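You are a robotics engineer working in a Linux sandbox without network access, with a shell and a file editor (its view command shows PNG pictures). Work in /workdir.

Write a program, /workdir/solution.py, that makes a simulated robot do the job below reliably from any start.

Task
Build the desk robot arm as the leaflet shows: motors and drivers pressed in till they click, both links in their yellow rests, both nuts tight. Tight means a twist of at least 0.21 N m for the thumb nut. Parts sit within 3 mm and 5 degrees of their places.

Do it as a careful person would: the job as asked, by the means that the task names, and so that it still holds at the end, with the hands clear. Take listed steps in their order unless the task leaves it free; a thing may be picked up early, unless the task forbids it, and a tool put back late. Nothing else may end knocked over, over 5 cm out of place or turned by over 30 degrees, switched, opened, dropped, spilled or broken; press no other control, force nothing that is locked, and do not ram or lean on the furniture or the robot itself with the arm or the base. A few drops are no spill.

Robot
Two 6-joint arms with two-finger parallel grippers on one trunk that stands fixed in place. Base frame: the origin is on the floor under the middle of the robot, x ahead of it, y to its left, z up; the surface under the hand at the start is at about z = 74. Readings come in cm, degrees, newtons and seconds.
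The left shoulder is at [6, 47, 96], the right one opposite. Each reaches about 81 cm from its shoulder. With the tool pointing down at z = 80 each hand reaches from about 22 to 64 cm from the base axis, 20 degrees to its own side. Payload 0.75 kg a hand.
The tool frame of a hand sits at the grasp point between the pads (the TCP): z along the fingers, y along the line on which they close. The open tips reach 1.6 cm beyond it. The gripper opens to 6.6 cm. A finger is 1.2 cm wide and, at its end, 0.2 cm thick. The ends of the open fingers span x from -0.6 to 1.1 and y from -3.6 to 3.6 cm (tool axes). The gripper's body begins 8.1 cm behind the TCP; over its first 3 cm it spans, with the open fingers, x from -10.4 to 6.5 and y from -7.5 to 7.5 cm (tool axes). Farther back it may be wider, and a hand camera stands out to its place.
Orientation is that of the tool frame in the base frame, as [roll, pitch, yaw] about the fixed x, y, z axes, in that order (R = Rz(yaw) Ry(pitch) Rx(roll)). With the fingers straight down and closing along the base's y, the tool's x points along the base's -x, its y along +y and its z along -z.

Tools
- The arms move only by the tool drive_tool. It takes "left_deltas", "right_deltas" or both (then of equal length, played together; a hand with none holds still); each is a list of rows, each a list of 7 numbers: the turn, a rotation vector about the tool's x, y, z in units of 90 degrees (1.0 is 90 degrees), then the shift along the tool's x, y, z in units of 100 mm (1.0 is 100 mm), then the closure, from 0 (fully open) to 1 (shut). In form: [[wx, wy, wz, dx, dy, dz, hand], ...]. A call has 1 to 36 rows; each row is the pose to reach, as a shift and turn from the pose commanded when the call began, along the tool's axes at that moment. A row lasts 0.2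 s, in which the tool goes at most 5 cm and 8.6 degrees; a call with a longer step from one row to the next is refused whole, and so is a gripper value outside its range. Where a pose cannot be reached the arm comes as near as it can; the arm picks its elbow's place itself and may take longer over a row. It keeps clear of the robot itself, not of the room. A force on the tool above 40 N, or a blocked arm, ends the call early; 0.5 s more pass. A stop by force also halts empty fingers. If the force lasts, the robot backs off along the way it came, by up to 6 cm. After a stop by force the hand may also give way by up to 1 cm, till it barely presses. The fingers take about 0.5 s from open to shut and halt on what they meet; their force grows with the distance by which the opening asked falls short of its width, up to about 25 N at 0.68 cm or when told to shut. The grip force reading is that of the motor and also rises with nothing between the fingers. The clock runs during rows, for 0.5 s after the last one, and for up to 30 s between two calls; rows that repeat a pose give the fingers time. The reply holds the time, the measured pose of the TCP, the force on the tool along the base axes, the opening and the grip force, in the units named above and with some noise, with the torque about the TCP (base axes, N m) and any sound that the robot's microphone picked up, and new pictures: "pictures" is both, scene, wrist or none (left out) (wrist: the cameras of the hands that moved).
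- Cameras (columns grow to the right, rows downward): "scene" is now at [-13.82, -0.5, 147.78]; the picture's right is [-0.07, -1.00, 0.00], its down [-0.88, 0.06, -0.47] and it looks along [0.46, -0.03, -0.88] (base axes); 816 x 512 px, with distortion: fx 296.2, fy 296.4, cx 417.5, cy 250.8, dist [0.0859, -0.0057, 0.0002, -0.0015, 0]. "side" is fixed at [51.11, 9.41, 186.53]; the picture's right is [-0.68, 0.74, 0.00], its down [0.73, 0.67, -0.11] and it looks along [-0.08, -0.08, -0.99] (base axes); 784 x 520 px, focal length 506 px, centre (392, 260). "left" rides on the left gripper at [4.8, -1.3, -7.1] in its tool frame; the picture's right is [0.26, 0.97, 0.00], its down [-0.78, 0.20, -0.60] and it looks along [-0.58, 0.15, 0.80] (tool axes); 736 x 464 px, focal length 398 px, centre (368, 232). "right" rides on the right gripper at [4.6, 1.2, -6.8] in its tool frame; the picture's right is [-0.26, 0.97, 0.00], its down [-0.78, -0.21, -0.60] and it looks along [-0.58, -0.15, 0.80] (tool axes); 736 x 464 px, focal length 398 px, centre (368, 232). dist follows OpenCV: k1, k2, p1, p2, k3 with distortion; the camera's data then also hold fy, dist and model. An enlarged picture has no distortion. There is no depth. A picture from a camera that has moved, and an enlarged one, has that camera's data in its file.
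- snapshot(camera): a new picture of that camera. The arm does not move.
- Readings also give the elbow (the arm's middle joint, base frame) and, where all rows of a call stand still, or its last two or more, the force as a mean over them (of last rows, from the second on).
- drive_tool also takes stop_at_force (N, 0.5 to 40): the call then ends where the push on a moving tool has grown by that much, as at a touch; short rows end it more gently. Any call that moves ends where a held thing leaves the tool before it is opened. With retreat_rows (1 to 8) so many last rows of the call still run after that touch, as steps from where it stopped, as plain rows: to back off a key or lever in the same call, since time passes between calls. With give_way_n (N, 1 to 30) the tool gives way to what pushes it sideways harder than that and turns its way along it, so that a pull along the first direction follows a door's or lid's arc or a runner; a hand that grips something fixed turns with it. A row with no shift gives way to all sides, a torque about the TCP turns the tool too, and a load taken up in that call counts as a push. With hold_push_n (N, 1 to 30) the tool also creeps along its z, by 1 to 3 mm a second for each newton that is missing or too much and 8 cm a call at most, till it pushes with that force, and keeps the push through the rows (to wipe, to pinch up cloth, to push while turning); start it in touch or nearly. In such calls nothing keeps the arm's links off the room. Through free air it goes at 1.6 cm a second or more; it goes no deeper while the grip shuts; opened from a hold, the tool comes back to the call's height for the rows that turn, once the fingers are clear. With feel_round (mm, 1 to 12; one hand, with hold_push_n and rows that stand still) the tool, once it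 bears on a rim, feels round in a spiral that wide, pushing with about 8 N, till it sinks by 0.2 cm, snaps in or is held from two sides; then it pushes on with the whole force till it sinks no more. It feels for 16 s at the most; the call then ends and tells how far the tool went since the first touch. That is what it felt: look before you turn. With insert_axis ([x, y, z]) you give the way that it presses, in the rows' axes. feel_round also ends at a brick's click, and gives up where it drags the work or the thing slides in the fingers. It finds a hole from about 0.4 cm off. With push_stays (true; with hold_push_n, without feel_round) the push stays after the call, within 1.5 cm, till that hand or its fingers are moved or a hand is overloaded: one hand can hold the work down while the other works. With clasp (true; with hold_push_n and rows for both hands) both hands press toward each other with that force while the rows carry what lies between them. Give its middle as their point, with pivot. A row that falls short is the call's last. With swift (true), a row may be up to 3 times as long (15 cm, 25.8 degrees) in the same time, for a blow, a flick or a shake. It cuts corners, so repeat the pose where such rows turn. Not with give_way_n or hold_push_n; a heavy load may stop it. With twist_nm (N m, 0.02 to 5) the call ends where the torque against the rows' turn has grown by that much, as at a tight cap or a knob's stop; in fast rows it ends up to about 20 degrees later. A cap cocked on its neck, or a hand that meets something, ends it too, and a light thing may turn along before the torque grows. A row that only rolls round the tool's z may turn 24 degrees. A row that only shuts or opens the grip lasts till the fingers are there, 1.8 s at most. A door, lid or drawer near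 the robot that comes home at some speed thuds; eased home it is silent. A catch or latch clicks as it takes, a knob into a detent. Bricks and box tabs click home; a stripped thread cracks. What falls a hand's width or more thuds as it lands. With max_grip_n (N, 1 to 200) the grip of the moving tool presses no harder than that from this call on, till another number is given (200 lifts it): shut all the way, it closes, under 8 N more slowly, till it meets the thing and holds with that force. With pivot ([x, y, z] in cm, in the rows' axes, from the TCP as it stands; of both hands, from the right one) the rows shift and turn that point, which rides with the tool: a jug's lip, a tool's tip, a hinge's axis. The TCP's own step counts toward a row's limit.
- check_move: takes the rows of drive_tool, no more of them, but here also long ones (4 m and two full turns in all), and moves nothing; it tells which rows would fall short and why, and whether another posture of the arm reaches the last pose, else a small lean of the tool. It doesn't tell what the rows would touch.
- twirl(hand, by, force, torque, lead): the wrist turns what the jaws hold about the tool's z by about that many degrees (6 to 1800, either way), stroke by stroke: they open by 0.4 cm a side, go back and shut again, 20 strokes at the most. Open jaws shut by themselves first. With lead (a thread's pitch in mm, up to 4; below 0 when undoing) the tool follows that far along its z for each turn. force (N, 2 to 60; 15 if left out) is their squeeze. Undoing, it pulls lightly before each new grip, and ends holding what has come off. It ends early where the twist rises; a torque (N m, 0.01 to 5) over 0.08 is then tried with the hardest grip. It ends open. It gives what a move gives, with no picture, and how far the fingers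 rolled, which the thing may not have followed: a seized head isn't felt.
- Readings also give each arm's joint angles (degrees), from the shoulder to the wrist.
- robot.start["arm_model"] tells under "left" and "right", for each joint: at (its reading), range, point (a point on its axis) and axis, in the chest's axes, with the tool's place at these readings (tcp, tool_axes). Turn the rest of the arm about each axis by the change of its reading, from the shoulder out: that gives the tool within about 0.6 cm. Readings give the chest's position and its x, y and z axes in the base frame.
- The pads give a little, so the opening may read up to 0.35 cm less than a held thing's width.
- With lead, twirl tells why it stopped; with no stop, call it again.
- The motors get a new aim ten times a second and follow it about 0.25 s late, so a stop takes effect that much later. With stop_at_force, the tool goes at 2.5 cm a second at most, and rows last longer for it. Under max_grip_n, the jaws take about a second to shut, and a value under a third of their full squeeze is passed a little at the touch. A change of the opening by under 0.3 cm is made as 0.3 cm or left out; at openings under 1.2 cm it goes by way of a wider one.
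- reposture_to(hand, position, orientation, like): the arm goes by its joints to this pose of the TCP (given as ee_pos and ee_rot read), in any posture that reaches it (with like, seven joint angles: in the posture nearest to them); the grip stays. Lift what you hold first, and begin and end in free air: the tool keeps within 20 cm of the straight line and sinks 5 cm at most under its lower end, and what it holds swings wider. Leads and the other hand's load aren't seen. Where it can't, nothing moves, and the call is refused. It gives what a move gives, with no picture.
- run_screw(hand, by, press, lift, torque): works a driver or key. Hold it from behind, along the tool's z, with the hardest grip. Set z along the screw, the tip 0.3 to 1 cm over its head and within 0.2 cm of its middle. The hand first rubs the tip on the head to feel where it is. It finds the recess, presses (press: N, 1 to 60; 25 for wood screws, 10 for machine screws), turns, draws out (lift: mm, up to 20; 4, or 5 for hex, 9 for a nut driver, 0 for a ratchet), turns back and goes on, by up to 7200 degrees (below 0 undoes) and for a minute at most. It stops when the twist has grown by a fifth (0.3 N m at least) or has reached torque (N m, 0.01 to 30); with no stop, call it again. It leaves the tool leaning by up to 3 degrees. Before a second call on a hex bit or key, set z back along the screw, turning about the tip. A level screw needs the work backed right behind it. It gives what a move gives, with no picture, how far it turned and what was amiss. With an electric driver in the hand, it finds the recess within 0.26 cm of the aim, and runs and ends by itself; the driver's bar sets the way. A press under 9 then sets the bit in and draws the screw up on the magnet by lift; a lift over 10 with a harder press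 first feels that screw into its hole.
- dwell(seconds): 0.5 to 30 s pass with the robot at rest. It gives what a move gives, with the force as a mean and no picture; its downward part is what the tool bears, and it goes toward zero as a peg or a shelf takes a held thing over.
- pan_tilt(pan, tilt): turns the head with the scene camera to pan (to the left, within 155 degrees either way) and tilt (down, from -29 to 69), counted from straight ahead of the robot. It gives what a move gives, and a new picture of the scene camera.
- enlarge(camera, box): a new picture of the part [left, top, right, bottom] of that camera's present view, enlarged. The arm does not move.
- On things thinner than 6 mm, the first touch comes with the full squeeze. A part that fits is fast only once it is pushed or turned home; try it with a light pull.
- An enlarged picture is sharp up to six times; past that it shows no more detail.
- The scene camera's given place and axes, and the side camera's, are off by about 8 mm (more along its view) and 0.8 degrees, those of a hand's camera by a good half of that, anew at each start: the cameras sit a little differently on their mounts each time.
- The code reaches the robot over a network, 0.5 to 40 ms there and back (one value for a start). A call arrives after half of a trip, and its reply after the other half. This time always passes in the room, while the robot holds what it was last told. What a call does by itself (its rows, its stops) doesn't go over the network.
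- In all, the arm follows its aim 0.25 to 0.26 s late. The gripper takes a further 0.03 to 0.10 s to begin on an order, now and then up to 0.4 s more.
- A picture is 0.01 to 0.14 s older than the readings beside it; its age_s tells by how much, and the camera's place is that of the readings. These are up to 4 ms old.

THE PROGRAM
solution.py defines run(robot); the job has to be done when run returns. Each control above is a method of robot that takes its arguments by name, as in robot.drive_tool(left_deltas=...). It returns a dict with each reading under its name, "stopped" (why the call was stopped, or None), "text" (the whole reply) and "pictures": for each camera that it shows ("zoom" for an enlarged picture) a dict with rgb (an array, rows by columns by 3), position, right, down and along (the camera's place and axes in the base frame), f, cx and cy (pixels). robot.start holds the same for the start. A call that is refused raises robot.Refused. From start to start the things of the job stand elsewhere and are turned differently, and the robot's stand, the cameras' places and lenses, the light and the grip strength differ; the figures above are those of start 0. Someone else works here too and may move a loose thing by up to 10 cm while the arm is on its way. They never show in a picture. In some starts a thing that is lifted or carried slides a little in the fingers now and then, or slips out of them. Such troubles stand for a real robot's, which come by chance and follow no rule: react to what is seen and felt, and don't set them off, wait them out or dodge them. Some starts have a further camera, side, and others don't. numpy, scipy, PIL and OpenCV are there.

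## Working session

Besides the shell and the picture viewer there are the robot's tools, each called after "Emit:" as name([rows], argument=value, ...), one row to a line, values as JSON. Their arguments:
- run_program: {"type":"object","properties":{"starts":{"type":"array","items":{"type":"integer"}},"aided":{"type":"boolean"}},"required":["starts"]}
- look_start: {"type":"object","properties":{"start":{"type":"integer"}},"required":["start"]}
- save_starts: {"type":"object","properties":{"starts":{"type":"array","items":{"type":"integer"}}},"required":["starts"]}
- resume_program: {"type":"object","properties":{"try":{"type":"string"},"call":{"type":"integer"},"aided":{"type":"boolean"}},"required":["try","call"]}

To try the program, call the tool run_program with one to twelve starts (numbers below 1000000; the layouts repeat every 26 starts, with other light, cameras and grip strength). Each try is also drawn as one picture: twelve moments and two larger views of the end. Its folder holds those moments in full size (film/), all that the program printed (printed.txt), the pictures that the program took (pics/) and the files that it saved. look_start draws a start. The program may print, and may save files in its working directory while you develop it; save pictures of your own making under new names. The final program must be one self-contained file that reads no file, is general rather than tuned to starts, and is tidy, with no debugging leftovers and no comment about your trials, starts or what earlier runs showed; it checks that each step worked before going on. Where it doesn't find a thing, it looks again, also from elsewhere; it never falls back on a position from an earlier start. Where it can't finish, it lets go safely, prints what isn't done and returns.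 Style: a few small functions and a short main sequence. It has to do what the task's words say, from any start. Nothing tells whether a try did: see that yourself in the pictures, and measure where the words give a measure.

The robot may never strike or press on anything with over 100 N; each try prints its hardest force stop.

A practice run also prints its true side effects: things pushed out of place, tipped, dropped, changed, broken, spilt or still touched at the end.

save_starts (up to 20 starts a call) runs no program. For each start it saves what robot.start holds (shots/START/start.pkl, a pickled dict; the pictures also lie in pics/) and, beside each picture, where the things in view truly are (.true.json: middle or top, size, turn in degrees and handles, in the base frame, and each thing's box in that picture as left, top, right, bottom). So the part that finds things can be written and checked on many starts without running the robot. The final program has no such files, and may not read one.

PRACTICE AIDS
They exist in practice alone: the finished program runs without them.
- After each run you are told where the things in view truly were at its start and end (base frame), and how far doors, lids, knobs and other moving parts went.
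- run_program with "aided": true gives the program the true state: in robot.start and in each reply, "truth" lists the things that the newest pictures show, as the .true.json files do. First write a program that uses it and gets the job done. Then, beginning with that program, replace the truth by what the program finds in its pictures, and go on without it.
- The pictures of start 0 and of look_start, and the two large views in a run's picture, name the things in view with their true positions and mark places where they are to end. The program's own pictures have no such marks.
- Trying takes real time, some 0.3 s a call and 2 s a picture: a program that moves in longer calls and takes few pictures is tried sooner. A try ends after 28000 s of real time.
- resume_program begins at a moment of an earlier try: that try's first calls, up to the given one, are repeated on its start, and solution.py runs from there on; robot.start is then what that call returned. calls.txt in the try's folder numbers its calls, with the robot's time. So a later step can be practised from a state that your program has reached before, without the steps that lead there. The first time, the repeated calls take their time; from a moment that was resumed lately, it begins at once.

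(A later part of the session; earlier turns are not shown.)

```bash
cd /workdir; cat src/g_plan.py src/h_bench.py src/i_hands.py
```

```text
# ---------------------------------------------------------------- planning

class Terrain:
    """The heights of all that stands on the table, widened by four margins."""

    MARGINS = (0.2, 0.4, 0.8, 2.4)

    def __init__(self, shape):
        heights = np.full((500, 800), TABLE, np.float32)
        for lump in sorted(shape.lumps, key=lambda lump: lump[:, 2].max()):
            cv2.fillConvexPoly(heights, cv2.convexHull(self.cells(lump)[:, ::-1].copy()), float(lump[:, 2].max()))
        discs = [cv2.getStructuringElement(cv2.MORPH_ELLIPSE, (round(10 * margin) + 1,) * 2) for margin in self.MARGINS]
        self.maps = np.array([cv2.dilate(heights, disc) + 0.6 * margin for disc, margin in zip(discs, self.MARGINS)])

    def cells(self, points):
        return np.clip(5 * points[:, :2] + (0.5, 400.5), 0, (499, 799)).astype(np.int32)

    def gaps(self, points, margins=3):
        row, column = self.cells(points).T
        return points[:, 2] - self.maps[np.minimum(margins, 3), row, column]


def outposts(shape, n=90):
    """Points on the corners, edges and faces of a shape."""
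    return np.vstack([np.r_[lump, scatter(lump, n, 1.2 / len(lump))] for lump in shape.lumps])


def hand_points(opening):
    """Points on the hand, and for each the number of the margin that it has to keep."""
    points = np.r_[outposts(fingers(opening)), outposts(hand_body())]
    return points, np.digitize(-points[:, 2], (1.0, 5.9))


def forearm_points(arm, T):
    q = arm.inverse(T)
    wrist, back = T[:3, 3] - arm.hand * T[:3, 2], -(turn(UP, q[0]) @ turn(Y, q[1] + q[2]))[:, 2]
    return wrist + np.arange(0, 24, 1.5)[:, None] * back - 3.5 * UP


def grasp_of(grip, lean):
    """The tool's pose in the frame of the thing that it holds."""
    return grip.frame @ upright(UP * 0.5 * abs(np.sin(lean * RAD)), 0, lean) @ pose((-0.3, 0, -1.62))


BACK = pose((0, 0, -5))
Hold = namedtuple("Hold", "cost arm grip lean pose")


def holds(terrain, arm, kind, T, spare, rise=1.5, spin=0):
    """All ways in which the arm can hold the thing at T, open by spare, back away, and raise or spin it."""
    for grip in kind.grips:
        points, margins = hand_points(grip.width + spare)
        for lean, yaw in product(kind.leans, np.arange(0, 360, kind.period)):
            alike, grasp = T @ pose(yaw=yaw), grasp_of(grip, lean)
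            tool = alike @ grasp
            if arm.leeway(tool) < 0:
                continue
            near = [tool, tool @ pose((0, 0, -2))] + [alike @ pose(yaw=turned) @ grasp for turned in (-spin, spin) if spin]
            leeway = min(map(arm.leeway, near + [tool @ BACK, pose(UP * rise) @ tool]))
            if leeway < 0 or terrain.gaps(forearm_points(arm, tool)).min() < 0:
                continue
            if all(terrain.gaps(apply(P, points), margins).min() > 0 for P in near):
                crowding = np.clip(-terrain.gaps(apply(tool, points), margins + 1), 0, 1).sum()
                askew = abs(wrap(yaw_of(alike @ grip.frame) - bearing_to(arm, T[:3, 3])))
                yield Hold(abs(lean) / 4 + max(8 - leeway, 0) + min(crowding / 2, 12) + askew / 40, arm, grip, lean, alike)


def cheapest(options):
    """The best of these holds for each arm, grip and lean."""
    ranked = sorted(options, key=lambda hold: -hold.cost)
    return {(hold.arm.side, id(hold.grip), hold.lean): hold for hold in ranked}


def pair(takes, gives):
    """The cost of the best way to take a thing and give it up in one and the same hold, and these two holds."""
    return min(((takes[key].cost + gives[key].cost, takes[key], gives[key]) for key in takes.keys() & gives.keys()),
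               key=lambda found: found[0], default=(np.inf, None, None))


def travel(arm, terrain, goal):
    """Go to the goal over all that lies between, no higher than needed."""
    points = hand_points(arm.opening)[0]
    if arm.load:
        points = np.r_[points, apply(arm.load.pose, outposts(arm.load.kind.shape))]
    path = [arm.tool] + arm.sweep(arm.tool, goal, 2.2 if arm.load else 3.0)
    needs = np.array([-terrain.gaps(np.r_[apply(T, points), forearm_points(arm, T)]).min() for T in path])
    apart = np.maximum(abs(np.arange(len(path))[:, None] - np.arange(len(path))) - 1, 0)
    lifts = np.maximum((needs - 1.2 * apart).max(1), 0)
    path = [arm.within_reach(pose(UP * lift) @ T) for T, lift in zip(path, lifts)]
    if lifts[0] > 0.1:
        arm.move(path[0])
    arm.follow(path[1:])
    if lifts[-1] > 0.1:
        arm.move(goal, 1.2)
# ---------------------------------------------------------------- what the robot knows

Thing = namedtuple("Thing", "kind pose")
Load = namedtuple("Load", "kind grip pose")
SEARCH_ORDER = (UPPER_LINK, FOREARM, BUSH, CUP, NUT, DRIVER, SMALL_GEAR, LARGE_GEAR, TALL_MOTOR, SHORT_MOTOR, BEARING)


class Bench:
    """The arms, the base with the parts built onto it (in its own frame), and the other things on the table."""

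    def __init__(self, robot):
        self.robot = robot
        self.arms = [Arm(robot, side) for side in ("left", "right")]
        self.base = self.eye = self.table = None
        self.built, self.loose, self.fixed = {}, [], []

    def seat(self, name):
        step = STEPS[name]
        return self.base @ self.built.get(step.parent, np.eye(4)) @ step.seat

    def assembly(self):
        shape = Shape().join(BASE.shape, np.eye(4))
        for name, T in self.built.items():
            shape.join(STEPS[name].kind.shape, T)
        return shape

    def terrain(self, loose=True):
        shape = Shape().join(slab(18.5, 130, 9.5), pose((9.25, 0, TABLE)))
        if self.base is not None:
            shape.join(self.assembly(), self.base, edges=False)
        for kind, T in self.fixed + [thing for thing in self.loose if loose or thing.kind is ROD]:
            shape.join(kind.shape, T, edges=False)
        return Terrain(shape)

    def park(self, *arms):
        for arm in arms:
            side = np.sign(arm.shoulder[1])
            goal = upright((30, 52 * side, 104), 12 * side)
            if arm.miss(goal) > 5:
                travel(arm, self.terrain(), goal)

    def clear_for(self, arm):
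        self.park(*(other for other in self.arms if other is not arm))

    def survey(self, trusted=False):
        """Find everything with the head camera. Where the base's pose is trusted, it corrects that camera's."""
        self.park(*self.arms)
        view = overview(self.robot)
        view.camera = view.camera if self.eye is None else self.eye
        colours, outline = read_table(view)
        whole = BASE._replace(shape=self.assembly())
        base = search(view, colours, outline, whole, [] if self.base is None else [self.base])
        if base is None:
            raise Mishap("the base is not to be seen")
        if trusted:
            seen = refine([view], whole.shape, base, (3, 3, 1, 0.8, 0.8, 3), reaches=(3, 2, 2)).pose
            view.camera = self.eye = self.base @ inv(seen) @ view.camera
        else:
            self.base = pose((*base[:2, 3], TABLE), yaw_of(base))
        view.cover(whole.shape, self.base, 3)
        self.table = on_table(view, outline)[:, :2].astype(np.float32)
        wanted = [step.kind for name, step in STEPS.items() if name not in self.built]
        self.loose, self.fixed = [], []
        for kind in (LEAFLET, BLOCK, *(kind for kind in SEARCH_ORDER for other in wanted if other is kind)):
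            T = search(view, colours, outline, kind)
            if T is not None:
                (self.loose if kind.grips else self.fixed).append(Thing(kind, T))
                view.cover(kind.shape, T, 3)
            if T is not None and kind is BLOCK and "rod" not in self.built:
                self.loose.append(Thing(ROD, T @ pose(0.4 * UP)))
                view.cover(ROD.shape, self.loose[-1].pose, 3)
        note("survey", self.base[:2, 3], yaw_of(self.base), [k.name for k in SEARCH_ORDER + (ROD,) if sum(t.kind is k for t in self.loose) < sum(w is k for w in wanted)], len(self.fixed))  # DBG

    def sight(self, view, parent="base"):
        """Correct the pose of the base, and of the part that bears the next seat, from a hand's view."""
        shape = self.assembly()
        fit = refine([view], shape, slide(view, shape, self.base, 24)[1], (0.5, 0.5, 0.15, 0.3, 0.3, 2), level(self.base), (5, 3, 2, 2))
        note("  base", fit.share, fit.count, untwist(inv(self.base) @ fit.pose)[:3])  # DBG
        if fit.share < 0.4:
            raise Mishap("the base is not where it was")
        self.base = fit.pose
        if parent != "base":
            self.sight_part(view, parent, (0.05, 0.05, 0.03, 0.3, 0.3, 0.5), (3, 2, 2))

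    def sight_part(self, view, name, spread, reaches):
        """Correct the pose of a part that is built on, as far as the others leave it in view."""
        T, kind = self.built.pop(name), STEPS[name].kind
        shape = Shape().join(self.assembly(), inv(T), edges=False).join(kind.shape, np.eye(4))
        fit = refine([view], shape, self.base @ T, spread, reaches=reaches)
        self.built[name] = inv(self.base) @ fit.pose
        note("  part", name, fit.share, fit.count, untwist(inv(T) @ self.built[name]) * [1, 1, 1, 57, 57, 57])  # DBG
        return fit


def level(T, height=TABLE):
    return pose((*T[:2, 3], height), yaw_of(T))
# ---------------------------------------------------------------- taking and setting down

def take(bench, thing, hold):
    """Look at the thing on the way in, grip it and lift it clear."""
    arm, kind, grasp, T = hold.arm, thing.kind, grasp_of(hold.grip, hold.lean), hold.pose
    note("take", kind.name, arm.side, hold.lean, T[:2, 3])  # DBG
    bench.clear_for(arm)
    arm.grip(hold.grip.width + 2.2)
    travel(arm, bench.terrain(), T @ grasp @ BACK)
    for reach, onward in ((40, pose((0, 0, -2))), (16, np.eye(4))):
        view = arm.look()
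        fit = refine([view], kind.shape, slide(view, kind.shape, T, reach)[1], (1, 1, 0.1, 0.4, 0.4, 8), level(T, hold.pose[2, 3]))
        note("  seen", fit.share, fit.count, untwist(inv(T) @ fit.pose) * [1, 1, 1, 57, 57, 57]); keep(view, kind.shape, fit.pose)  # DBG
        if fit.share < 0.45:
            raise Mishap(f"the {kind.name} is not where it was")
        T = level(fit.pose, fit.pose[2, 3])
        arm.move(T @ grasp @ onward, 1.0)
    arm.settle(T @ grasp)
    arm.grip(0)
    if abs(arm.opening - hold.grip.width + 0.1) > 0.35:
        raise Mishap(f"the fingers did not close on the {kind.name} as they should")
    held = inv(arm.tool) @ T
    arm.load = Load(kind, hold.grip, pose(-Y * (held @ hold.grip.frame)[1, 3]) @ held)
    bench.loose = [other for other in bench.loose if other is not thing]
    arm.move(pose(UP * clearing(kind)) @ arm.tool, 0.8)


def clearing(kind):
    """How far a thing has to rise to be free of what it stands in."""
    return 3.6 if kind is ROD else 1.2


def sight_load(arm):
    """Find how the held thing sits in the fingers. The view comes back with that thing covered."""
    kind, grip, held = arm.load
    view, shape = arm.look(), Shape().join(kind.shape, inv(grip.frame))
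    guess = arm.tool @ held @ grip.frame
    starts = [slide(view, shape, guess @ pose(axes=turn(Y, tilt)), 30)[1] for tilt in (0, -6, 6, -13, 13, -21, 21, -30, 30)]
    fit = max((refine([view], shape, T, (0.3, 0.03, 0.2, 0.7, 10, 2), guess, (6, 4, 3, 2, 2)) for T in [guess] + starts),
              key=lambda fit: fit.share * np.sqrt(fit.count) * (1 - np.linalg.norm(untwist(inv(guess) @ fit.pose)) / 4))
    note("  load", fit.share, fit.count, untwist(inv(guess) @ fit.pose) * [1, 1, 1, 57, 57, 57]); keep(view, shape, fit.pose)  # DBG
    if fit.share > 0.4:
        arm.load = Load(kind, grip, inv(arm.tool) @ fit.pose @ inv(grip.frame))
    view.cover(kind.shape, arm.tool @ arm.load.pose)
    return view


def let_go(arm):
    """Ease off, open the fingers and back away. Gives the pose in which the thing was left."""
    arm.press(0)
    load, arm.load = arm.load, None
    T = arm.tool @ load.pose
    arm.grip(load.grip.width + 1.0)
    arm.move(arm.tool @ pose((0, 0, -2)), 0.7)
    arm.move(arm.tool @ pose((0, 0, -3)))
    return T


def set_down(bench, arm, T):
    kind = arm.load.kind
    travel(arm, bench.terrain(), pose(UP * (clearing(kind) + 0.3)) @ T @ inv(arm.load.pose))
    sight_load(arm)
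    arm.move(pose(-0.15 * UP) @ T @ inv(arm.load.pose), 0.5, touching=True)
    bench.loose.append(Thing(kind, level(let_go(arm), T[2, 3])))


def crowds(points, shape, T, gap):
    """Whether one of the points comes within gap of the shape."""
    local = apply(inv(T), points)
    return any(((local @ faces[:, :3].T + faces[:, 3]).max(1) < gap).any() for faces in shape.faces)


def free_poses(bench, terrain, kind, spot, swept):
    """The poses, about this spot, in which the thing would lie on the table well away from all else."""
    points = outposts(kind.shape, 30)
    middle = (points.min(0) + points.max(0)) / 2 * [1, 1, 0]
    for yaw in np.arange(0, kind.period, 30):
        T = pose(spot, yaw) @ pose(-middle)
        around = apply(T, points + unit((points - middle) * [1, 1, 0])) * [1, 1, 0] + (TABLE + 1.5) * UP
        inside = min(cv2.pointPolygonTest(bench.table, tuple(map(float, p[:2])), True) for p in around[::4])
        if inside > 2 and terrain.gaps(around).min() > 0 and not crowds(swept, kind.shape, T, 3):
            yield T


def plan_shift(bench, thing, takes, onward=None, swept=np.zeros((0, 3))):
    """The cost and the two holds for moving the thing to a free spot: off the swept points, and handy for an onward hold."""
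    terrain, best, tried = bench.terrain(), (np.inf, None, None), 0
    takers, givers = ({hold.arm for hold in options.values()} for options in (takes, onward or takes))

    def remoteness(spot):
        return sum(max(min(np.linalg.norm((spot - arm.shoulder)[:2]) for arm in arms) - 52, 0) for arms in (takers, givers)) \
            + 0.1 * np.linalg.norm(spot - thing.pose[:3, 3])

    for spot in sorted(np.mgrid[27:63:3, -57:58:3, TABLE:TABLE + 1].reshape(3, -1).T, key=remoteness) if takes else ():
        for T in free_poses(bench, terrain, thing.kind, spot, swept):
            there = cheapest(hold for arm in takers | givers for hold in holds(terrain, arm, thing.kind, T, 2.2))
            cost, first, second = pair(takes, there)
            cost += pair(there, onward or there)[0] + 0.05 * np.linalg.norm(spot - thing.pose[:3, 3])
            best = min(best, (cost, first, second), key=lambda found: found[0])
            tried += min(30 / thing.kind.period, 1)
        if tried > (12 if best[1] else 80):
            break
    return best


def ways_to_take(bench, thing):
    terrain = bench.terrain()
    return cheapest(hold for arm in bench.arms for hold in holds(terrain, arm, thing.kind, thing.pose, 2.2, clearing(thing.kind)))


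def carry(bench, thing, hold, deliver):
    """Take the thing and deliver it. If that fails with the thing still in hand, it goes back where it was."""
    arm = hold.arm
    try:
        take(bench, thing, hold)
        deliver()
    except Mishap:
        if arm.load and arm.opening > arm.load.grip.width - 0.7:
            set_down(bench, arm, hold.pose)
        raise


def shift(bench, thing, first, second):
    note("shift to", second.pose[:2, 3])  # DBG
    carry(bench, thing, first, lambda: set_down(bench, first.arm, second.pose))


# ---------------------------------------------------------------- drawing the base within reach

def drag_hold(bench, terrain, arm, handle, path):
    """The hold on a handle of the base that gets farthest along the path: how far, the grip, and the tool's pose on the base."""
    options = []
    for hold in holds(terrain, arm, handle[0], bench.base @ handle[1], 2.0):
        grasp = inv(bench.base) @ hold.pose @ grasp_of(hold.grip, hold.lean)
        reach = next((i for i, T in enumerate(path) if arm.leeway(T @ grasp) < 0), len(path))
        options.append((hold.cost + 2 * hold.grip.width - reach, reach, arm, hold.grip, grasp))
    return min(options, key=lambda option: option[0], default=(0, 0))[1:]


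def plan_drag(bench, goal):
    """The base's path and the holds for it: one for each arm, or at first one alone on the end that is out of reach."""
    terrain, path = bench.terrain(loose=False), bench.arms[0].line(bench.base, goal, 0.5)
    handles = sorted(HANDLES, key=lambda handle: -(bench.base @ handle[1])[1, 3])
    team = [drag_hold(bench, terrain, arm, handle, path) for arm, handle in zip(bench.arms, handles)]
    weak = int(team[1][0] < team[0][0])
    if team[weak][0] < min(4, len(path)):
        path = path[:16]
        team = [drag_hold(bench, terrain, bench.arms[1 - weak], handles[weak], path)]
    if team[0][0] == 0:
        raise Mishap("the base is out of reach")
    return path[:min(member[0] for member in team)], [member[1:] for member in team]


def swept_points(bench, path, team):
    points = np.vstack([np.mgrid[-15:15.1:1.5, -7:7.1:1.4, 1:2].reshape(3, -1).T]
                       + [apply(grasp @ back, hand_points(6)[0][::2]) for _, _, grasp in team for back in (np.eye(4), BACK)])
    return np.vstack([apply(T, points) for T in [bench.base, *path[::-3]]])


def drag(bench, path, team):
    for arm, grip, grasp in team:
        arm.grip(grip.width + 2.0)
        travel(arm, bench.terrain(), bench.base @ grasp @ BACK)
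        bench.sight(arm.look())
        arm.move(bench.base @ grasp, 1.2)
        arm.settle(bench.base @ grasp)
        arm.grip(0)
    arms = [member[0] for member in team]
    for first in range(0, len(path), 16):
        plans = [arm.rows([pose(-0.2 * UP) @ T @ grasp for T in path[first:first + 16]]) for arm, _, grasp in team]
        n = max(len(rows) for rows, _ in plans)
        deltas = {arm.side + "_deltas": rows + rows[-1:] * (n - len(rows)) for arm, (rows, _) in zip(arms, plans)}
        reply = bench.robot.drive_tool(**deltas, pictures="none")
        for arm, (_, aim) in zip(arms, plans):
            arm.read(reply)
            arm.slack, arm.lead = np.zeros((2, 6)) if reply["stopped"] else (arm.slack, aim - arm.joints)
        note("  drag", [(reply[a.side + "_wrist_force"], a.opening) for a in arms], reply["stopped"])  # DBG
        if reply["stopped"]:
            break
    arm, _, grasp = max(team, key=lambda member: member[0].opening - member[1].width)
    bench.base = level(arm.tool @ inv(grasp))
    for arm in arms:
        arm.press(0)
    for arm, grip, _ in team:
        arm.grip(grip.width + 2.0)
        arm.move(arm.tool @ BACK, 1.2)


def draw_near(bench):
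    """Clear the way and draw the base to where both arms can work on it from above."""
    for _ in range(20):
        goal = pose((max(37.5, bench.table[:, 0].min() + 9), 0, TABLE), 90 * np.sign(yaw_of(bench.base)))
        if np.linalg.norm(bench.base[:2, 3] - goal[:2, 3]) < 2.2 and abs(yaw_of(inv(goal) @ bench.base)) < 8:
            return
        path, team = plan_drag(bench, goal)
        swept = swept_points(bench, bench.arms[0].line(bench.base, goal, 0.5), team)
        in_way = [thing for thing in bench.loose if thing.kind is not ROD and crowds(swept, thing.kind.shape, thing.pose, 1.5)]
        for thing in in_way:
            cost, first, second = plan_shift(bench, thing, ways_to_take(bench, thing), swept=swept)
            if first:
                shift(bench, thing, first, second)
                break
        else:
            note("drag", len(path), [(a.side, g.width) for a, g, _ in team], len(in_way))  # DBG
            bench.park(*bench.arms)
            drag(bench, path, team)
            bench.survey()
    raise Mishap("the base does not come near")
```

```bash
cd /workdir; cat src/j_build.py; echo -------; cat exp/common.py exp/main.py exp/steer.py dev/build.py dev/lib.py; ls dev runs
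```

```text
# ---------------------------------------------------------------- building

def offset(arm, T):
    """Where the held part is, counted from T."""
    return (arm.tool @ arm.load.pose)[:3, 3] - T[:3, 3]


def steer(arm, T, height):
    held = arm.tool @ arm.load.pose
    arm.nudge(held[:3, 3], height * UP - offset(arm, T), wrap(yaw_of(T) - yaw_of(held)))
    note("    steer", height, offset(arm, T), wrap(yaw_of(T) - yaw_of(arm.tool @ arm.load.pose)), arm.reply[arm.side + "_wrist_force"])  # DBG


def land(arm, T, entry):
    """Steer the held part softly down past the height of its seat's entry. Whether it has gone in."""
    aim = offset(arm, T)[2]
    for _ in range(14):
        aside, height = np.linalg.norm(offset(arm, T)[:2]), offset(arm, T)[2]
        if height < entry - 0.25 or height > aim + 0.55:
            break
        aim = aim - 0.2 if aside < 0.06 or aim < entry + 0.1 else max(aim - 0.15, entry + 0.2)
        steer(arm, T, aim)
    return offset(arm, T)[2] < entry - 0.25 and np.linalg.norm(offset(arm, T)[:2]) < 0.35


def thread(arm, T, spin):
    """Slide the held part down to T, jiggling it where it catches. Whether it got there."""
    aim, jiggles = offset(arm, T)[2], 0
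    for _ in range(30):
        height = offset(arm, T)[2]
        if height < 0.25:
            return True
        if height > aim + 0.5:
            if jiggles == 3:
                break
            arm.press(10, 4, spin)
            arm.press(0)
            note("    jiggled", offset(arm, T), wrap(yaw_of(T) - yaw_of(arm.tool @ arm.load.pose)))  # DBG
            aim = offset(arm, T)[2]
            jiggles = jiggles + 1 if aim < height - 0.1 else 3
        aim = aim - 0.45
        arm.move(pose(UP * aim) @ T @ inv(arm.load.pose), 0.4, touching=True)
        note("    low", aim, offset(arm, T), arm.reply[arm.side + "_wrist_force"])  # DBG
    return False


def press_home(arm, T, clicks):
    for force in (14, 22, 29, 35) if clicks else (12, 20):
        if clicks and arm.clicked:
            break
        arm.press(force)
        note("    pressed", force, (arm.tool @ arm.load.pose)[:3, 3] - T[:3, 3], arm.reply[arm.side + "_wrist_force"], heard(arm))  # DBG
    arm.press(0)
    note("    eased", (arm.tool @ arm.load.pose)[:3, 3] - T[:3, 3], arm.reply[arm.side + "_wrist_force"], heard(arm))  # DBG
    return arm.clicked if clicks else offset(arm, T)[2] < 0.22


def insert(bench, name, hold):
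    """Bring the held part over its seat, line it up by sight and put it in."""
    arm, step = hold.arm, STEPS[name]
    alike = inv(bench.seat(name)) @ hold.pose
    hover = pose(UP * (step.entry + 1.3))
    travel(arm, bench.terrain(), hover @ hold.pose @ inv(arm.load.pose))
    for turned in (0, 15, -15, 30) * 2 if step.kind is LARGE_GEAR else (0,) * 5:
        bench.sight(sight_load(arm), step.parent)
        T, arm.clicked = bench.seat(name) @ alike @ pose(yaw=turned), False
        arm.move(pose(UP * (step.entry + 1.0)) @ T @ inv(arm.load.pose), 0.7)
        arm.move(pose(UP * (step.entry + 0.6)) @ T @ inv(arm.load.pose), 0.7)
        if step.kind is NUT:
            land(arm, T, step.entry)
            for _ in range(3):
                steer(arm, T, offset(arm, T)[2] - 0.25)
            return screw(bench, name, arm)
        if land(arm, T, step.entry) and (step.entry < 1 or thread(arm, T, 4)):
            probe(bench, arm, name)  # DBG
            if press_home(arm, T, step.kind.name.endswith(("motor", "driver"))):
                let_go(arm)
                view = arm.look()
                bench.built[name] = inv(bench.base) @ T
                bench.sight(view)
                fit = bench.sight_part(view, name, (0.1, 0.1, 0.2, 1.5, 1.5, 3), (8, 6, 4, 3, 2, 2))
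                keep(view, step.kind.shape, fit.pose)  # DBG
                return
        probe(bench, arm, name)  # DBG
        arm.press(0)
        arm.move(hover @ T @ inv(arm.load.pose), 0.7)
    raise Mishap(f"the {name} does not go in")


def roll(arm, degrees, pace=20, **options):
    """Turn the last joint alone. Gives the twist that the hand then bears."""
    n = int(abs(degrees) / pace) + 1
    rows = [[0, 0, degrees * min(i, n) / n / 90, 0, 0, 0, arm.closure] for i in range(1, n + 2)]
    arm.drive(rows, arm.joints + arm.lead + np.eye(6)[5] * degrees, touching=True, **options)
    return arm.reply[arm.side + "_moment"][2]


def screw(bench, name, arm):
    load, T = arm.load, bench.seat(name)
    arm.press(6)
    for stroke in range(14):
        for _ in range(3):
            room = min(155 - arm.joints[5], 160)
            if room < 20:
                break
            twist_ = roll(arm, room, twist_nm=0.15)
            note("    rolled", room, arm.joints[5], arm.lead, offset(arm, T), arm.reply[arm.side + "_moment"], arm.reply[arm.side + "_wrist_force"], arm.opening, heard(arm))  # DBG
            if arm.reply["stopped"]:
                break
        if arm.reply["stopped"]:
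            break
        arm.press(0)
        arm.load = None
        arm.grip(3.8)
        for _ in range(2):
            roll(arm, -155)
        view = arm.look()
        bench.built[name] = inv(bench.base) @ arm.tool @ load.pose
        fit = bench.sight_part(view, name, (0.1, 0.1, 0.5, 1.5, 1.5, 3), (12, 8, 6, 4, 3, 2, 2))
        keep(view, NUT.shape, fit.pose)  # DBG
        del bench.built[name]
        arm.load = load
        height = fit.pose[2, 3] - T[2, 3]
        note("    nut at", fit.pose[:3, 3] - T[:3, 3], "hand", offset(arm, T))  # DBG
        for _ in range(3):
            arm.nudge(arm.tool[:3, 3], fit.pose[:3, 3] - (arm.tool @ load.pose)[:3, 3], 0)
            note("    nudged", offset(arm, T))  # DBG
        arm.grip(0)
        arm.press(4)
    arm.press(0)
    for _ in range(25):
        twist_ = roll(arm, 1.5)
        note("    tight", arm.joints[5], arm.lead[5], offset(arm, T), arm.reply[arm.side + "_moment"], arm.opening, heard(arm))  # DBG
        if abs(twist_) > 0.5:
            break
    let_go(arm)
    bench.built[name] = inv(bench.base) @ bench.seat(name)
    view = arm.look()
    bench.sight(view)
    fit = bench.sight_part(view, name, (0.1, 0.1, 0.5, 1.5, 1.5, 3), (12, 8, 6, 4, 3, 2, 2))
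    keep(view, NUT.shape, fit.pose)  # DBG


def build_on(bench, name):
    """Fetch a part for this step, by way of a handier spot if need be, and put it in its seat."""
    step = STEPS[name]
    for _ in range(4):
        terrain, kind = bench.terrain(), step.kind._replace(leans=(0,)) if step.kind is NUT else step.kind
        gives = cheapest(hold for arm in bench.arms for hold in
                         holds(terrain, arm, kind, bench.seat(name), 1.0, step.entry + 1.3, 30 * (step.kind is LARGE_GEAR)))
        gives = {key: hold._replace(cost=hold.cost + max(abs(hold.lean) - 16, 0)) for key, hold in gives.items() if hold.grip.frame[0, 3] < 2}
        things = [(thing, ways_to_take(bench, thing)) for thing in bench.loose if thing.kind is step.kind]
        if not things or not gives:
            raise Mishap(f"no way to the seat of the {name}" if things else f"the {name} is not to be seen")
        thing, (cost, first, second) = min(((thing, pair(takes, gives)) for thing, takes in things), key=lambda plan: plan[1][0])
        if cost > 22 and kind is not ROD:
            other, detour = min(((thing, plan_shift(bench, thing, takes, gives)) for thing, takes in things), key=lambda plan: plan[1][0])
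            if detour[0] < cost:
                shift(bench, other, *detour[1:])
                continue
        if first:
            return carry(bench, thing, first, lambda: insert(bench, name, second))
    raise Mishap(f"no way to fetch the {name}")


def get_ready(bench):
    for arm in bench.arms:
        arm.find_mount(bench.robot.start["pictures"][arm.side])
    bench.survey()
    bench.base = calibrate(bench.arms, bench.base, bench.park)
    bench.survey(trusted=True)


def persist(bench, work, *arguments):
    """Do the work; after a mishap, free the hands, look at everything anew and try again."""
    for _ in range(2):
        try:
            return work(bench, *arguments)
        except Mishap as mishap:
            print("Trying again:", mishap)
            free_hands(bench)
            bench.survey()
    raise Mishap("too many tries")


def free_hands(bench):
    for arm in bench.arms:
        arm.load = None
        if arm.closure == 1:
            arm.grip(arm.opening + 1.5)
            arm.move(arm.tool @ BACK, 1.2)


def run(robot):
    bench = Bench(robot)
    try:
        get_ready(bench)
        persist(bench, draw_near)
        for name in STEPS:
            persist(bench, build_on, name)
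    except (Mishap, robot.Refused) as trouble:
        print("Stopped:", trouble, "- not done:", ", ".join(name for name in STEPS if name not in bench.built))
        free_hands(bench)
    bench.park(*bench.arms)
-------
import pickle, time, signal, os
def watchdog(seconds):
    def ring_(*a): raise SystemExit('WATCHDOG')
    signal.signal(signal.SIGALRM, ring_); signal.alarm(seconds)
watchdog(3000)
np.set_printoptions(precision=2, suppress=True, linewidth=200)
DRIVES = []
LOG = dict(calls=0, t=0, n=0)
def note(*a):
    with open('log.txt', 'a') as f:
        print('%d %.0f' % (LOG['calls'], LOG['t']), *('%.2f' % v if isinstance(v, float) else v for v in a), file=f)
def heard(arm):
    return '|'.join(l for l in arm.reply['text'].split('\n') if l.strip() and not l.startswith(('left_', 'right_', 't:', 'chest', 'head ', 'truth', 'stops so', 'stopped in')) and 'joints allow' not in l)[:400]
def keep(view, shape, T):
    LOG['n'] += 1
    I = cv2.resize(np.clip(view.rgb, 0, 255).astype(np.uint8), None, fx=1.5, fy=1.5, interpolation=cv2.INTER_CUBIC)
    for p in view.outline(shape, T)[1]: cv2.circle(I, (int(p[0] * 1.5), int(p[1] * 1.5)), 1, (0, 255, 255), -1)
    cv2.imwrite('v%04d.jpg' % LOG['calls'], I[::-1, ::-1, ::-1])
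class Spy:
    def __init__(s, robot): s.r = robot; s.start = robot.start; s.Refused = robot.Refused
    def __getattr__(s, name):
        def call(**k):
            out = getattr(s.r, name)(**k); LOG['calls'] += 1; LOG['t'] = out.get('t', LOG['t'])
            if out.get('stopped'): note('   STOP', name, out['stopped'].split(';')[0][:200])
            for l in out.get('text', '').split('\n'):
                if l.startswith('heard') or 'out of reach' in l: note('   !!', l[:200])
            return out
        return call
KINDS = {k.name: k for k in SEARCH_ORDER + (ROD, BLOCK, LEAFLET)}
def save_state(bench, tag):
    r = bench.robot.dwell(seconds=0.5)
    S = dict(calls=LOG['calls'], base=bench.base, eye=bench.eye, table=bench.table, built=bench.built,
             loose=[(k.name, T) for k, T in bench.loose], fixed=[(k.name, T) for k, T in bench.fixed],
             arms=[{k: v for k, v in vars(a).items() if k not in ('robot', 'reply')} for a in bench.arms])
    pickle.dump(S, open('state_%s.pkl' % tag.replace(' ', '_'), 'wb')); note('=====', tag, 'cpu', time.process_time())
def find_state(robot):
    import glob
    best = []
    for p in sorted(glob.glob('/workdir/runs/*/state_*.pkl')):
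        S = pickle.load(open(p, 'rb')); err = 0
        for d in S['arms']:
            a = Arm.__new__(Arm); a.clicked = False; vars(a).update(d); a.read(robot.start); err += abs(a.joints - d['joints']).sum()
        best.append((round(err, 1), -len(best), p))
    print('resume', min(best))
    return min(best)[2]
def load_state(robot, path):
    S = pickle.load(open(path, 'rb')); bench = Bench.__new__(Bench); LOG['calls'] = S['calls']
    bench.robot = robot; bench.arms = []
    for k in ('base', 'eye', 'table', 'built'): setattr(bench, k, S[k])
    for k in ('loose', 'fixed'): setattr(bench, k, [Thing(KINDS[n], T) for n, T in S[k]])
    for d in S['arms']:
        a = Arm.__new__(Arm); a.clicked = False; vars(a).update(d); a.robot = robot; a.read(robot.start); bench.arms.append(a)
    return bench
def probe(bench, arm, name):
    old = arm.load, bench.base, dict(bench.built); k = offset(arm, bench.seat(name))
    try: bench.sight(sight_load(arm), STEPS[name].parent)
    except Mishap: pass
    note('  PROBE', name, arm.side, 'kin', k, 'seen', offset(arm, bench.seat(name)), 'tilt', lean_of(arm.tool @ arm.load.pose))
    arm.load, bench.base, bench.built = old
LAST = '@LAST@'
def run(robot):
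    robot = Spy(robot)
    try:
        if robot.start['t'] > 1:
            bench = load_state(robot, find_state(robot))
        else:
            bench = Bench(robot); get_ready(bench); save_state(bench, 'ready')
        if not bench.built: persist(bench, draw_near)
        for name in STEPS:
            if name in bench.built: continue
            save_state(bench, name)
            persist(bench, build_on, name)
            if name == LAST: break
    except (Mishap, robot.Refused) as trouble:
        print("Stopped:", trouble, "- done:", len(bench.built)); note('Stopped', trouble)
        free_hands(bench)
    pickle.dump(DRIVES, open('drives.pkl', 'wb'))
    bench.park(*bench.arms)
    print('built', len(bench.built), 'cpu %.0f' % time.process_time())
def nudge2(self, point, shift, spin, v, first):
    if v == 'A': return self.nudge(point, shift, spin)
    step, before = np.zeros(6), self.joints
    shift = np.array(shift) * ([0.6, 0.6, 1] if v == 'C' else 1); shift[2] = min(shift[2], 0)
    step[[1, 3, 4, 5]] = np.linalg.solve(self.levers(point)[np.ix_([1, 3, 4, 5], [0, 1, 2, 5])].T, [*shift, spin])
    active = np.array([0, 1, 0, 1, 1, 1], bool)
    if v == 'C':
        lead = self.lead.copy()
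        if first: lead[1] = self.PLAY[1]; lead[[0, 2]] = 0
        lead[1] = min(lead[1], self.PLAY[1] + 0.1) if first else lead[1]
        return self.lead_through([lead + step])
    self.slack = self.PLAY * np.sign(step) * (abs(step) > 0.08); self.slack[1] = self.PLAY[1]
    self.lead_through([np.where(active, step + self.slack, 0 if first else self.lead)])
    want = np.where(np.sign(self.slack) * (self.joints - before) > 0.06, self.slack, np.clip(self.lead, -self.PLAY, self.PLAY))
    self.lead = self.lead + active * (0.5 if v == 'B' else 1) * (want - self.lead)
def run(robot):
    robot = Spy(robot)
    bench = load_state(robot, find_state(robot)); arm = bench.arms[0]; rng = np.random.default_rng(0); R = []
    for k in range(44):
        v = 'ABCD'[k % 4]
        xy = ((38, 0), (32, 6))[k // 4 % 2]
        T = upright((*xy, 92), bearing_to(arm, xy) + rng.uniform(-60, 60))
        if k % 4 == 0: arm.move(pose(4 * UP) @ T)
        else: T = T0
        T0 = T
        arm.move(pose(np.r_[rng.normal(0, .1, 2), 1.3]) @ T, 0.7); arm.move(pose(1.0 * UP) @ T, 0.7); arm.move(pose(0.6 * UP) @ T, 0.7)
        tip = lambda: apply(arm.tool, (0, 0, 3)) - apply(T, (0, 0, 3))
        aim = tip()[2]; path = [tip()]
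        for i in range(14):
            aside, height = np.linalg.norm(tip()[:2]), tip()[2]
            if height < -0.25 or height > aim + 0.55: break
            aim = aim - 0.2 if aside < 0.06 or aim < 0.1 else max(aim - 0.15, 0.2)
            nudge2(arm, apply(arm.tool, (0, 0, 3)), aim * UP - tip(), wrap(yaw_of(T) - yaw_of(arm.tool)), v, i == 0)
            path.append(tip())
        R.append((v, arm.joints[2], np.array(path))); arm.press(0)
    pickle.dump(R, open('steer.pkl', 'wb'))
"""build.py            final program;  build.py EXP [LAST] [RESUME pickle]  experiment"""
import sys,glob,re
parts=[open(f).read().strip('\n') for f in sorted(glob.glob('/workdir/src/*.py'))]
text='\n\n\n'.join(parts)+'\n'
if len(sys.argv)>1:
    text=text.replace('\ndef run(robot)','\ndef run_final(robot)').replace('print("Trying again:", mishap)','print("again:", mishap); note("AGAIN", mishap)')
    text+='\n\n'.join(open(f'/workdir/exp/{n}.py').read() for n in ('common',sys.argv[1]))
    a=sys.argv[2:]+['','']; text=text.replace('@LAST@',a[0]).replace('@RESUME@',a[1])
else:
    text=''.join(l for l in text.splitlines(True) if '# DBG' not in l)
open('/workdir/solution.py','w').write(text)
import glob,pickle,json,sys,os,time
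for f in sorted(glob.glob('/workdir/src/*.py')): exec(compile(open(f).read(),f,'exec'))
np.set_printoptions(precision=2,suppress=True,linewidth=200)
from PIL import Image
class Fake:
    def __init__(s,n): s.start=pickle.load(open(f'/workdir/shots/{n}/start.pkl','rb'))
def overlay(view,shape,T,k=3,crop=True,R=2,flip=True):
    pts,uv,n=view.outline(shape,T)
    I=cv2.resize(np.clip(view.rgb,0,255).astype(np.uint8),None,fx=k,fy=k,interpolation=cv2.INTER_CUBIC)
    if len(uv)==0: return I[:200,:200]
    off,f=view.nearest_edges(uv,n,R)
    for p,g in zip(uv,f&(abs(off)<1)): cv2.circle(I,(int(p[0]*k-.5),int(p[1]*k-.5)),1,(0,255,255) if g else (255,0,255),-1)
    if crop:
        m=8 if crop is True else crop
        a=np.maximum((uv.min(0)-m)*k,0).astype(int); b=((uv.max(0)+m)*k).astype(int); I=I[a[1]:b[1],a[0]:b[0]]
    return np.ascontiguousarray(I[::-1,::-1]) if flip else I
def tile(ims,cols=2,out='/tmp/m.png',size=None,labels=None):
    if size: ims=[cv2.resize(i,None,fx=min(size[0]/i.shape[1],size[1]/i.shape[0]),fy=min(size[0]/i.shape[1],size[1]/i.shape[0]),interpolation=cv2.INTER_AREA) for i in ims]
    w=max(i.shape[1] for i in ims); h=max(i.shape[0] for i in ims); M=np.zeros((h*((len(ims)+cols-1)//cols),w*cols,3),np.uint8)
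    for k,i in enumerate(ims):
        M[k//cols*h:k//cols*h+i.shape[0],k%cols*w:k%cols*w+i.shape[1]]=i
        if labels: cv2.putText(M,str(labels[k]),(k%cols*w+3,k//cols*h+14),0,0.45,(255,255,0),1)
    Image.fromarray(M).save(out)
def stitch0(tiles):
    f,size,c=1150,(2100,900),np.array([1050,420.])
    out=np.zeros((size[1],size[0],3),np.uint8)
    for t in tiles:
        k=f/t['f']; M=np.array([[k,0,c[0]-k*t['cx']+(k-1)/2],[0,k,c[1]-k*t['cy']+(k-1)/2]])
        cv2.warpAffine(np.asarray(t['rgb']),M,size,out,cv2.INTER_CUBIC,cv2.BORDER_TRANSPARENT)
    return View(dict(rgb=out,f=f,cx=c[0],cy=c[1]),camera_pose(tiles[0]))
def note(*a): pass
def keep(*a): pass
dev:
base_views.pkl
build.py
drv.py
fitparts.py
grid.py
id_base.py
id_finger.py
ident.py
kin.py
layouts.py
lib.py
lib0.py
mont.py
parts_src.txt
rm.py
t_back.py
t_depth.py
t_drag.py
t_find.py
t_plan.py
t_steer.py
t_take.py

runs:
003_start0
004_start0
005_start0
006_start0
007_start0
008_start0
009_start10
009_start6
010_start10
011_start30
011_start35
011_start4
011_start9
012_start0
012_start10
013_start10
014_start0
014_start10
015_start0
015_start10
016_start10
016_start25
016_start6
016_start7
017_start0
017_start1
017_start13
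017_start9
018_start105
018_start106
018_start107
018_start113
018_start114
018_start116
018_start117
018_start120
018_start121
018_start126
019_start0
019_start1
019_start10
019_start7
020_start10
021_start0
021_start1
021_start10
021_start7
022_start10
023_start10
024_start10
025_start10
```

View /workdir/start0/pics/000_side.png

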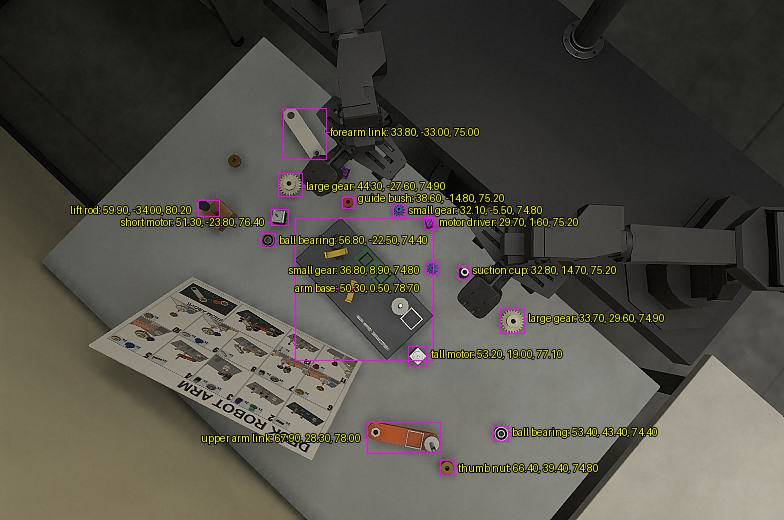

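```bash
cd /workdir; ls runs/023_start10 | head -30; tail -90 runs/023_start10/log.txt | cut -c1-220; cat dev/t_take.py dev/t_plan.py
```

```text
calls.txt
drives.pkl
film
film.png
log.txt
pics
printed.txt
solution.py
state_elbow_bearing.pkl
state_short_motor.pkl
state_shoulder_nut.pkl
v0625.jpg
v0628.jpg
v0636.jpg
v0658.jpg
v0671.jpg
v0684.jpg
v0697.jpg
v0710.jpg
v0723.jpg
v0736.jpg
v0774.jpg
v0781.jpg
v0784.jpg
v0792.jpg
v0813.jpg
v0822.jpg
v0829.jpg
v0832.jpg
v0842.jpg
1011 1170   part upper link 0.49 51 [ 0.02 -0.01 -0.    0.1  -0.09  0.1 ]
1011 1170   PROBE short motor right kin [-0.03  0.31 -0.72] seen [-0.18  0.2  -0.09] tilt 10.63
1015 1174   load 0.67 102 [ 0.3  -0.01  0.59  0.41 10.31  0.03]
1015 1174   base 0.59 450 [-0.03 -0.05 -0.02]
1015 1174   part upper link 0.47 53 [ 0.    0.    0.    0.06 -0.01  0.02]
1018 1178     steer 1.32 [0.04 0.08 1.38] -0.01 [1.6, 0.8, 1.5]
1019 1178     steer 1.17 [0.   0.07 1.35] -0.04 [0.8, 1.7, 1.9]
1020 1179     steer 1.02 [ 0.01 -0.1   0.94] 0.32 [-9.2, -11.1, -1.2]
1021 1180     steer 0.87 [-0.06  0.01  0.9 ] -0.15 [-7.3, -8.0, -0.6]
1022 1181     steer 0.67 [0.15 0.15 0.85] 0.10 [0.5, 0.4, 0.7]
1023 1181     steer 0.70 [-0.   -0.02  0.72] -0.06 [-4.8, -5.9, -0.1]
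1024 1182     steer 0.50 [-0.08 -0.08  0.48] -0.09 [-6.1, -6.5, 0.2]
1025 1183     steer 0.30 [-0.14 -0.14  0.2 ] -0.09 [-6.6, -7.7, 1.2]
1027 1184   load 0.57 104 [ 0.19  0.01  0.03 -0.04 -4.46 -0.11]
1027 1184   base 0.60 445 [-0.    0.07  0.03]
1027 1184   part upper link 0.06 30 [ 0.    0.    0.    0.01 -0.01  0.01]
1027 1184   PROBE short motor right kin [-0.14 -0.14  0.2 ] seen [-0.48  0.03  0.23] tilt 3.98
1028 1185     pressed 14 [-0.09 -0.11  0.19] [8.2, 9.6, 16.0] 
1029 1186     pressed 22 [-0.07 -0.13  0.18] [-2.3, -3.1, 20.9] 
1030 1187     pressed 29 [-0.06 -0.14  0.17] [-2.9, -2.7, 28.1] 
1031 1188     pressed 35 [-0.04 -0.14  0.15] [5.4, 5.1, 37.5] 
1032 1190     eased [-0.23 -0.21  0.17] [-4.2, -3.8, -2.6] 
1034 1191   load 0.63 105 [ 0.25 -0.02  0.07  0.31 -5.89  0.38]
1034 1191   base 0.57 444 [-0.03  0.05  0.01]
1034 1191   part upper link 0.10 29 [ 0.   -0.    0.   -0.02 -0.02  0.03]
1034 1191   PROBE short motor right kin [-0.23 -0.21  0.17] seen [-0.61  0.03  0.26] tilt 5.69
1038 1194   load 0.65 105 [-0.01 -0.01  0.02  0.68 -0.04  0.06]
1038 1194   base 0.61 385 [ 0.02  0.03 -0.01]
1038 1194   part upper link 0.42 37 [-0.    0.01 -0.    0.13 -0.01 -0.  ]
1041 1197     steer 1.02 [0.05 0.06 1.15] -0.08 [1.8, 2.5, -0.1]
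1042 1198     steer 0.87 [0.04 0.05 1.13] -0.11 [-1.4, -1.3, -1.2]
1043 1198     steer 0.72 [0.06 0.05 1.06] -0.11 [-1.1, -0.6, 1.0]
1044 1199     steer 0.70 [-0.03 -0.02  0.57] 0.22 [-4.1, -4.6, -0.2]
1045 1200     steer 0.50 [-0.04 -0.04  0.43] -0.26 [-4.4, -5.0, -0.4]
1046 1201     steer 0.30 [ 0.01 -0.01  0.36] -0.06 [-2.4, -2.4, 0.4]
1047 1201     steer 0.10 [-0.02 -0.    0.24] -0.09 [-2.8, -4.6, 0.8]
1049 1202   load 0.59 105 [-0.08  0.02  0.    0.34  1.43 -0.32]
1049 1202   base 0.59 452 [0.   0.02 0.04]
1049 1202   part upper link 0.40 38 [ 0.01 -0.01  0.   -0.04 -0.04 -0.01]
1049 1202   PROBE short motor right kin [-0.02 -0.    0.24] seen [-0.08 -0.21  0.2 ] tilt 2.11
1050 1204     pressed 14 [0.06 0.06 0.24] [2.2, 2.4, 13.8] 
1051 1205     pressed 22 [0.07 0.06 0.22] [-2.4, -2.8, 22.0] 
1052 1206     pressed 29 [0.11 0.09 0.11] [4.9, 4.4, 28.7] 
1053 1207     pressed 35 [ 0.14  0.05 -0.33] [-2.7, -1.2, 29.4] 
1054 1209     eased [ 0.09  0.1  -0.31] [-3.3, -3.8, -1.6] 
1056 1210   load 0.60 104 [ 0.17 -0.01  0.42  0.21  6.93  0.37]
1056 1210   base 0.57 418 [-0.01  0.02  0.03]
1056 1210   part upper link 0.58 44 [-0.   -0.02 -0.   -0.13  0.1  -0.01]
1056 1210   PROBE short motor right kin [ 0.09  0.1  -0.31] seen [-0.    0.01  0.14] tilt 7.34
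1060 1213   load 0.71 106 [ 0.19 -0.02  0.41  0.03  6.89  0.56]
1060 1213   base 0.57 339 [-0.   -0.01  0.02]
1060 1213   part upper link 0.28 38 [-0.    0.01 -0.    0.05  0.08 -0.11]
1063 1216     steer 1.11 [-0.01 -0.    1.31] 0.01 [-6.4, -7.4, 1.6]
1064 1217     steer 0.91 [-0.01 -0.    1.22] -0.03 [-5.0, -6.0, 0.0]
1065 1218     steer 0.71 [0.06 0.09 0.95] 0.30 [-4.4, -5.6, 3.0]
1066 1219     steer 0.70 [0.04 0.09 0.94] -0.16 [-8.2, -8.4, 2.9]
1067 1219     steer 0.70 [0.15 0.15 0.94] 0.27 [-9.6, -10.0, 2.7]
1068 1220     steer 0.70 [0.18 0.18 0.93] 0.16 [-10.1, -9.9, 3.2]
1069 1221     steer 0.70 [0.16 0.17 0.8 ] 0.11 [-4.8, -4.6, 0.8]
1070 1222     steer 0.70 [0.15 0.16 0.77] 0.07 [-3.1, -3.6, 0.7]
1071 1222     steer 0.70 [0.09 0.12 0.74] -0.02 [-1.7, -1.1, -2.4]
1072 1223     steer 0.70 [0.04 0.09 0.75] -0.10 [-1.9, -0.8, -1.7]
1073 1224     steer 0.70 [-0.13  0.03  0.8 ] -0.20 [-4.1, -5.0, -1.5]
1074 1224     steer 0.70 [-0.1   0.02  0.67] -0.30 [-8.9, -8.4, 0.7]
1075 1225     steer 0.70 [0.09 0.15 0.67] -0.09 [1.9, 3.4, -4.7]
1076 1226     steer 0.70 [-0.    0.12  0.7 ] -0.23 [5.6, 8.2, -4.1]
1078 1227   load 0.60 108 [-0.   -0.01 -0.   -0.21  0.14  0.91]
1078 1227   base 0.57 361 [0.03 0.03 0.03]
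1078 1227   part upper link 0.50 43 [-0.   -0.01  0.   -0.14 -0.05 -0.05]
1078 1227   PROBE short motor right kin [-0.    0.12  0.7 ] seen [-0.18 -0.05  0.64] tilt 1.23
1082 1230   load 0.66 103 [-0.   -0.   -0.   -0.1   0.03 -0.48]
1082 1230   base 0.55 297 [-0.04  0.   -0.  ]
1082 1230   part upper link 0.28 34 [-0.02  0.02 -0.    0.06  0.01 -0.03]
1085 1233     steer 1.20 [0.06 0.05 1.38] 0.02 [0.6, 0.4, 1.1]
1086 1233     steer 1.05 [-0.   -0.02  1.17] -0.02 [-3.6, -3.2, 0.5]
1087 1234     steer 0.85 [-0.07 -0.05  0.93] 0.05 [-2.3, -3.4, 2.6]
1088 1235     steer 0.70 [-0.01  0.06  0.95] 0.08 [1.0, -0.6, 3.6]
1089 1236     steer 0.50 [-0.03  0.07  0.67] 0.02 [0.8, 1.2, 0.8]
1090 1236     steer 0.30 [-0.07  0.03  0.28] 0.02 [-1.5, -2.0, 5.0]
1091 1237     steer 0.10 [-0.02  0.07  0.28] 0.01 [1.4, 0.7, 9.6]
1092 1238     steer -0.10 [-0.03  0.08  0.28] -0.03 [-7.8, -8.3, 6.8]
1093 1238     steer -0.30 [-0.02  0.08  0.27] 0.12 [-9.7, -12.0, 9.0]
1095 1239   load 0.55 103 [-0.01  0.02  0.1  -0.22 -5.42 -0.54]
1095 1239   base 0.57 360 [ 0.01  0.02 -0.06]
1095 1239   part upper link 0.52 40 [-0.01 -0.01 -0.   -0.15  0.   -0.  ]
1095 1239   PROBE short motor right kin [-0.02  0.08  0.27] seen [-0.23  0.11  0.46] tilt 5.52
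1103 1253   load 0.67 105 [-0.04 -0.    0.01 -0.15  0.27  0.65]
1108 1259 AGAIN the short motor does not go in
1117 1264 survey [38.35 -0.07] -88.92 [] 2
1117 1264 Stopped too many tries
exec(open('/workdir/dev/lib.py').read())
NAMES={'upper arm link':UPPER_LINK,'forearm link':FOREARM,'ball bearing':BEARING,'large gear':LARGE_GEAR,'small gear':SMALL_GEAR,'suction cup':CUP,'guide bush':BUSH,'lift rod':ROD,'tall motor':TALL_MOTOR,'short motor':SHORT_MOTOR,'thumb nut':NUT,'motor driver':DRIVER}
for s in range(26):
    th={(t['name'],tuple(t['centre'])):t for f in glob.glob(f'shots/{s}/pics/*.true.json') for t in json.load(open(f))['things']}
    B=Bench(Fake(s))
    for t in th.values():
        T=pose((*t['centre'][:2],74),t['yaw'] or 0)
        if t['name']=='arm base': B.base=pose((38,0,74),90*np.sign(t['yaw'])); B0=T; continue
        k=NAMES[t['name']]; T=T@pose((-6 if k is UPPER_LINK else -5.5 if k is FOREARM else 0,0,0.4*(k is ROD)))
        if k is ROD: B.fixed.append(Thing(BLOCK,T@pose(-.4*UP)))
        B.loose.append(Thing(k,T))
    B.base=B0; out=''
    for t in B.loose:
        w=ways_to_take(B,t); c=min([h.cost for h in w.values()] or [99])
        if c>14: out+=' %s(%.0f,%.0f):%.0f/%d'%(t.kind.name,*t.pose[:2,3],c,len(w))
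    print(s,out)
exec(open('/workdir/dev/lib.py').read())
arms=[Arm(Fake(0),s) for s in ('left','right')]
for B in (pose((38,0,74),-90),pose((38,-3,74),90)):
    placed={'base':B}; sh=Shape().join(BASE.shape,B).join(slab(18.5,130,9.5),pose((9.25,0,74)))
    for name,st in STEPS.items():
        t0=time.time(); T=placed[st.parent]@st.seat; ter=Terrain(sh); t1=time.time(); s=''
        for a in arms:
            H=cheapest(holds(ter,a,st.kind,T,1.0,st.entry+1.5,30 if st.kind is LARGE_GEAR else 0))
            s+=' | '+a.side[0]+' '+' '.join('%d:%.0f'%(h.lean,h.cost) for h in sorted(H.values(),key=lambda h:h.lean))
        print(name[:14].ljust(14),s,'%.2f %.2f'%(t1-t0,time.time()-t1))
        placed[name]=T; sh.join(st.kind.shape,T)
```

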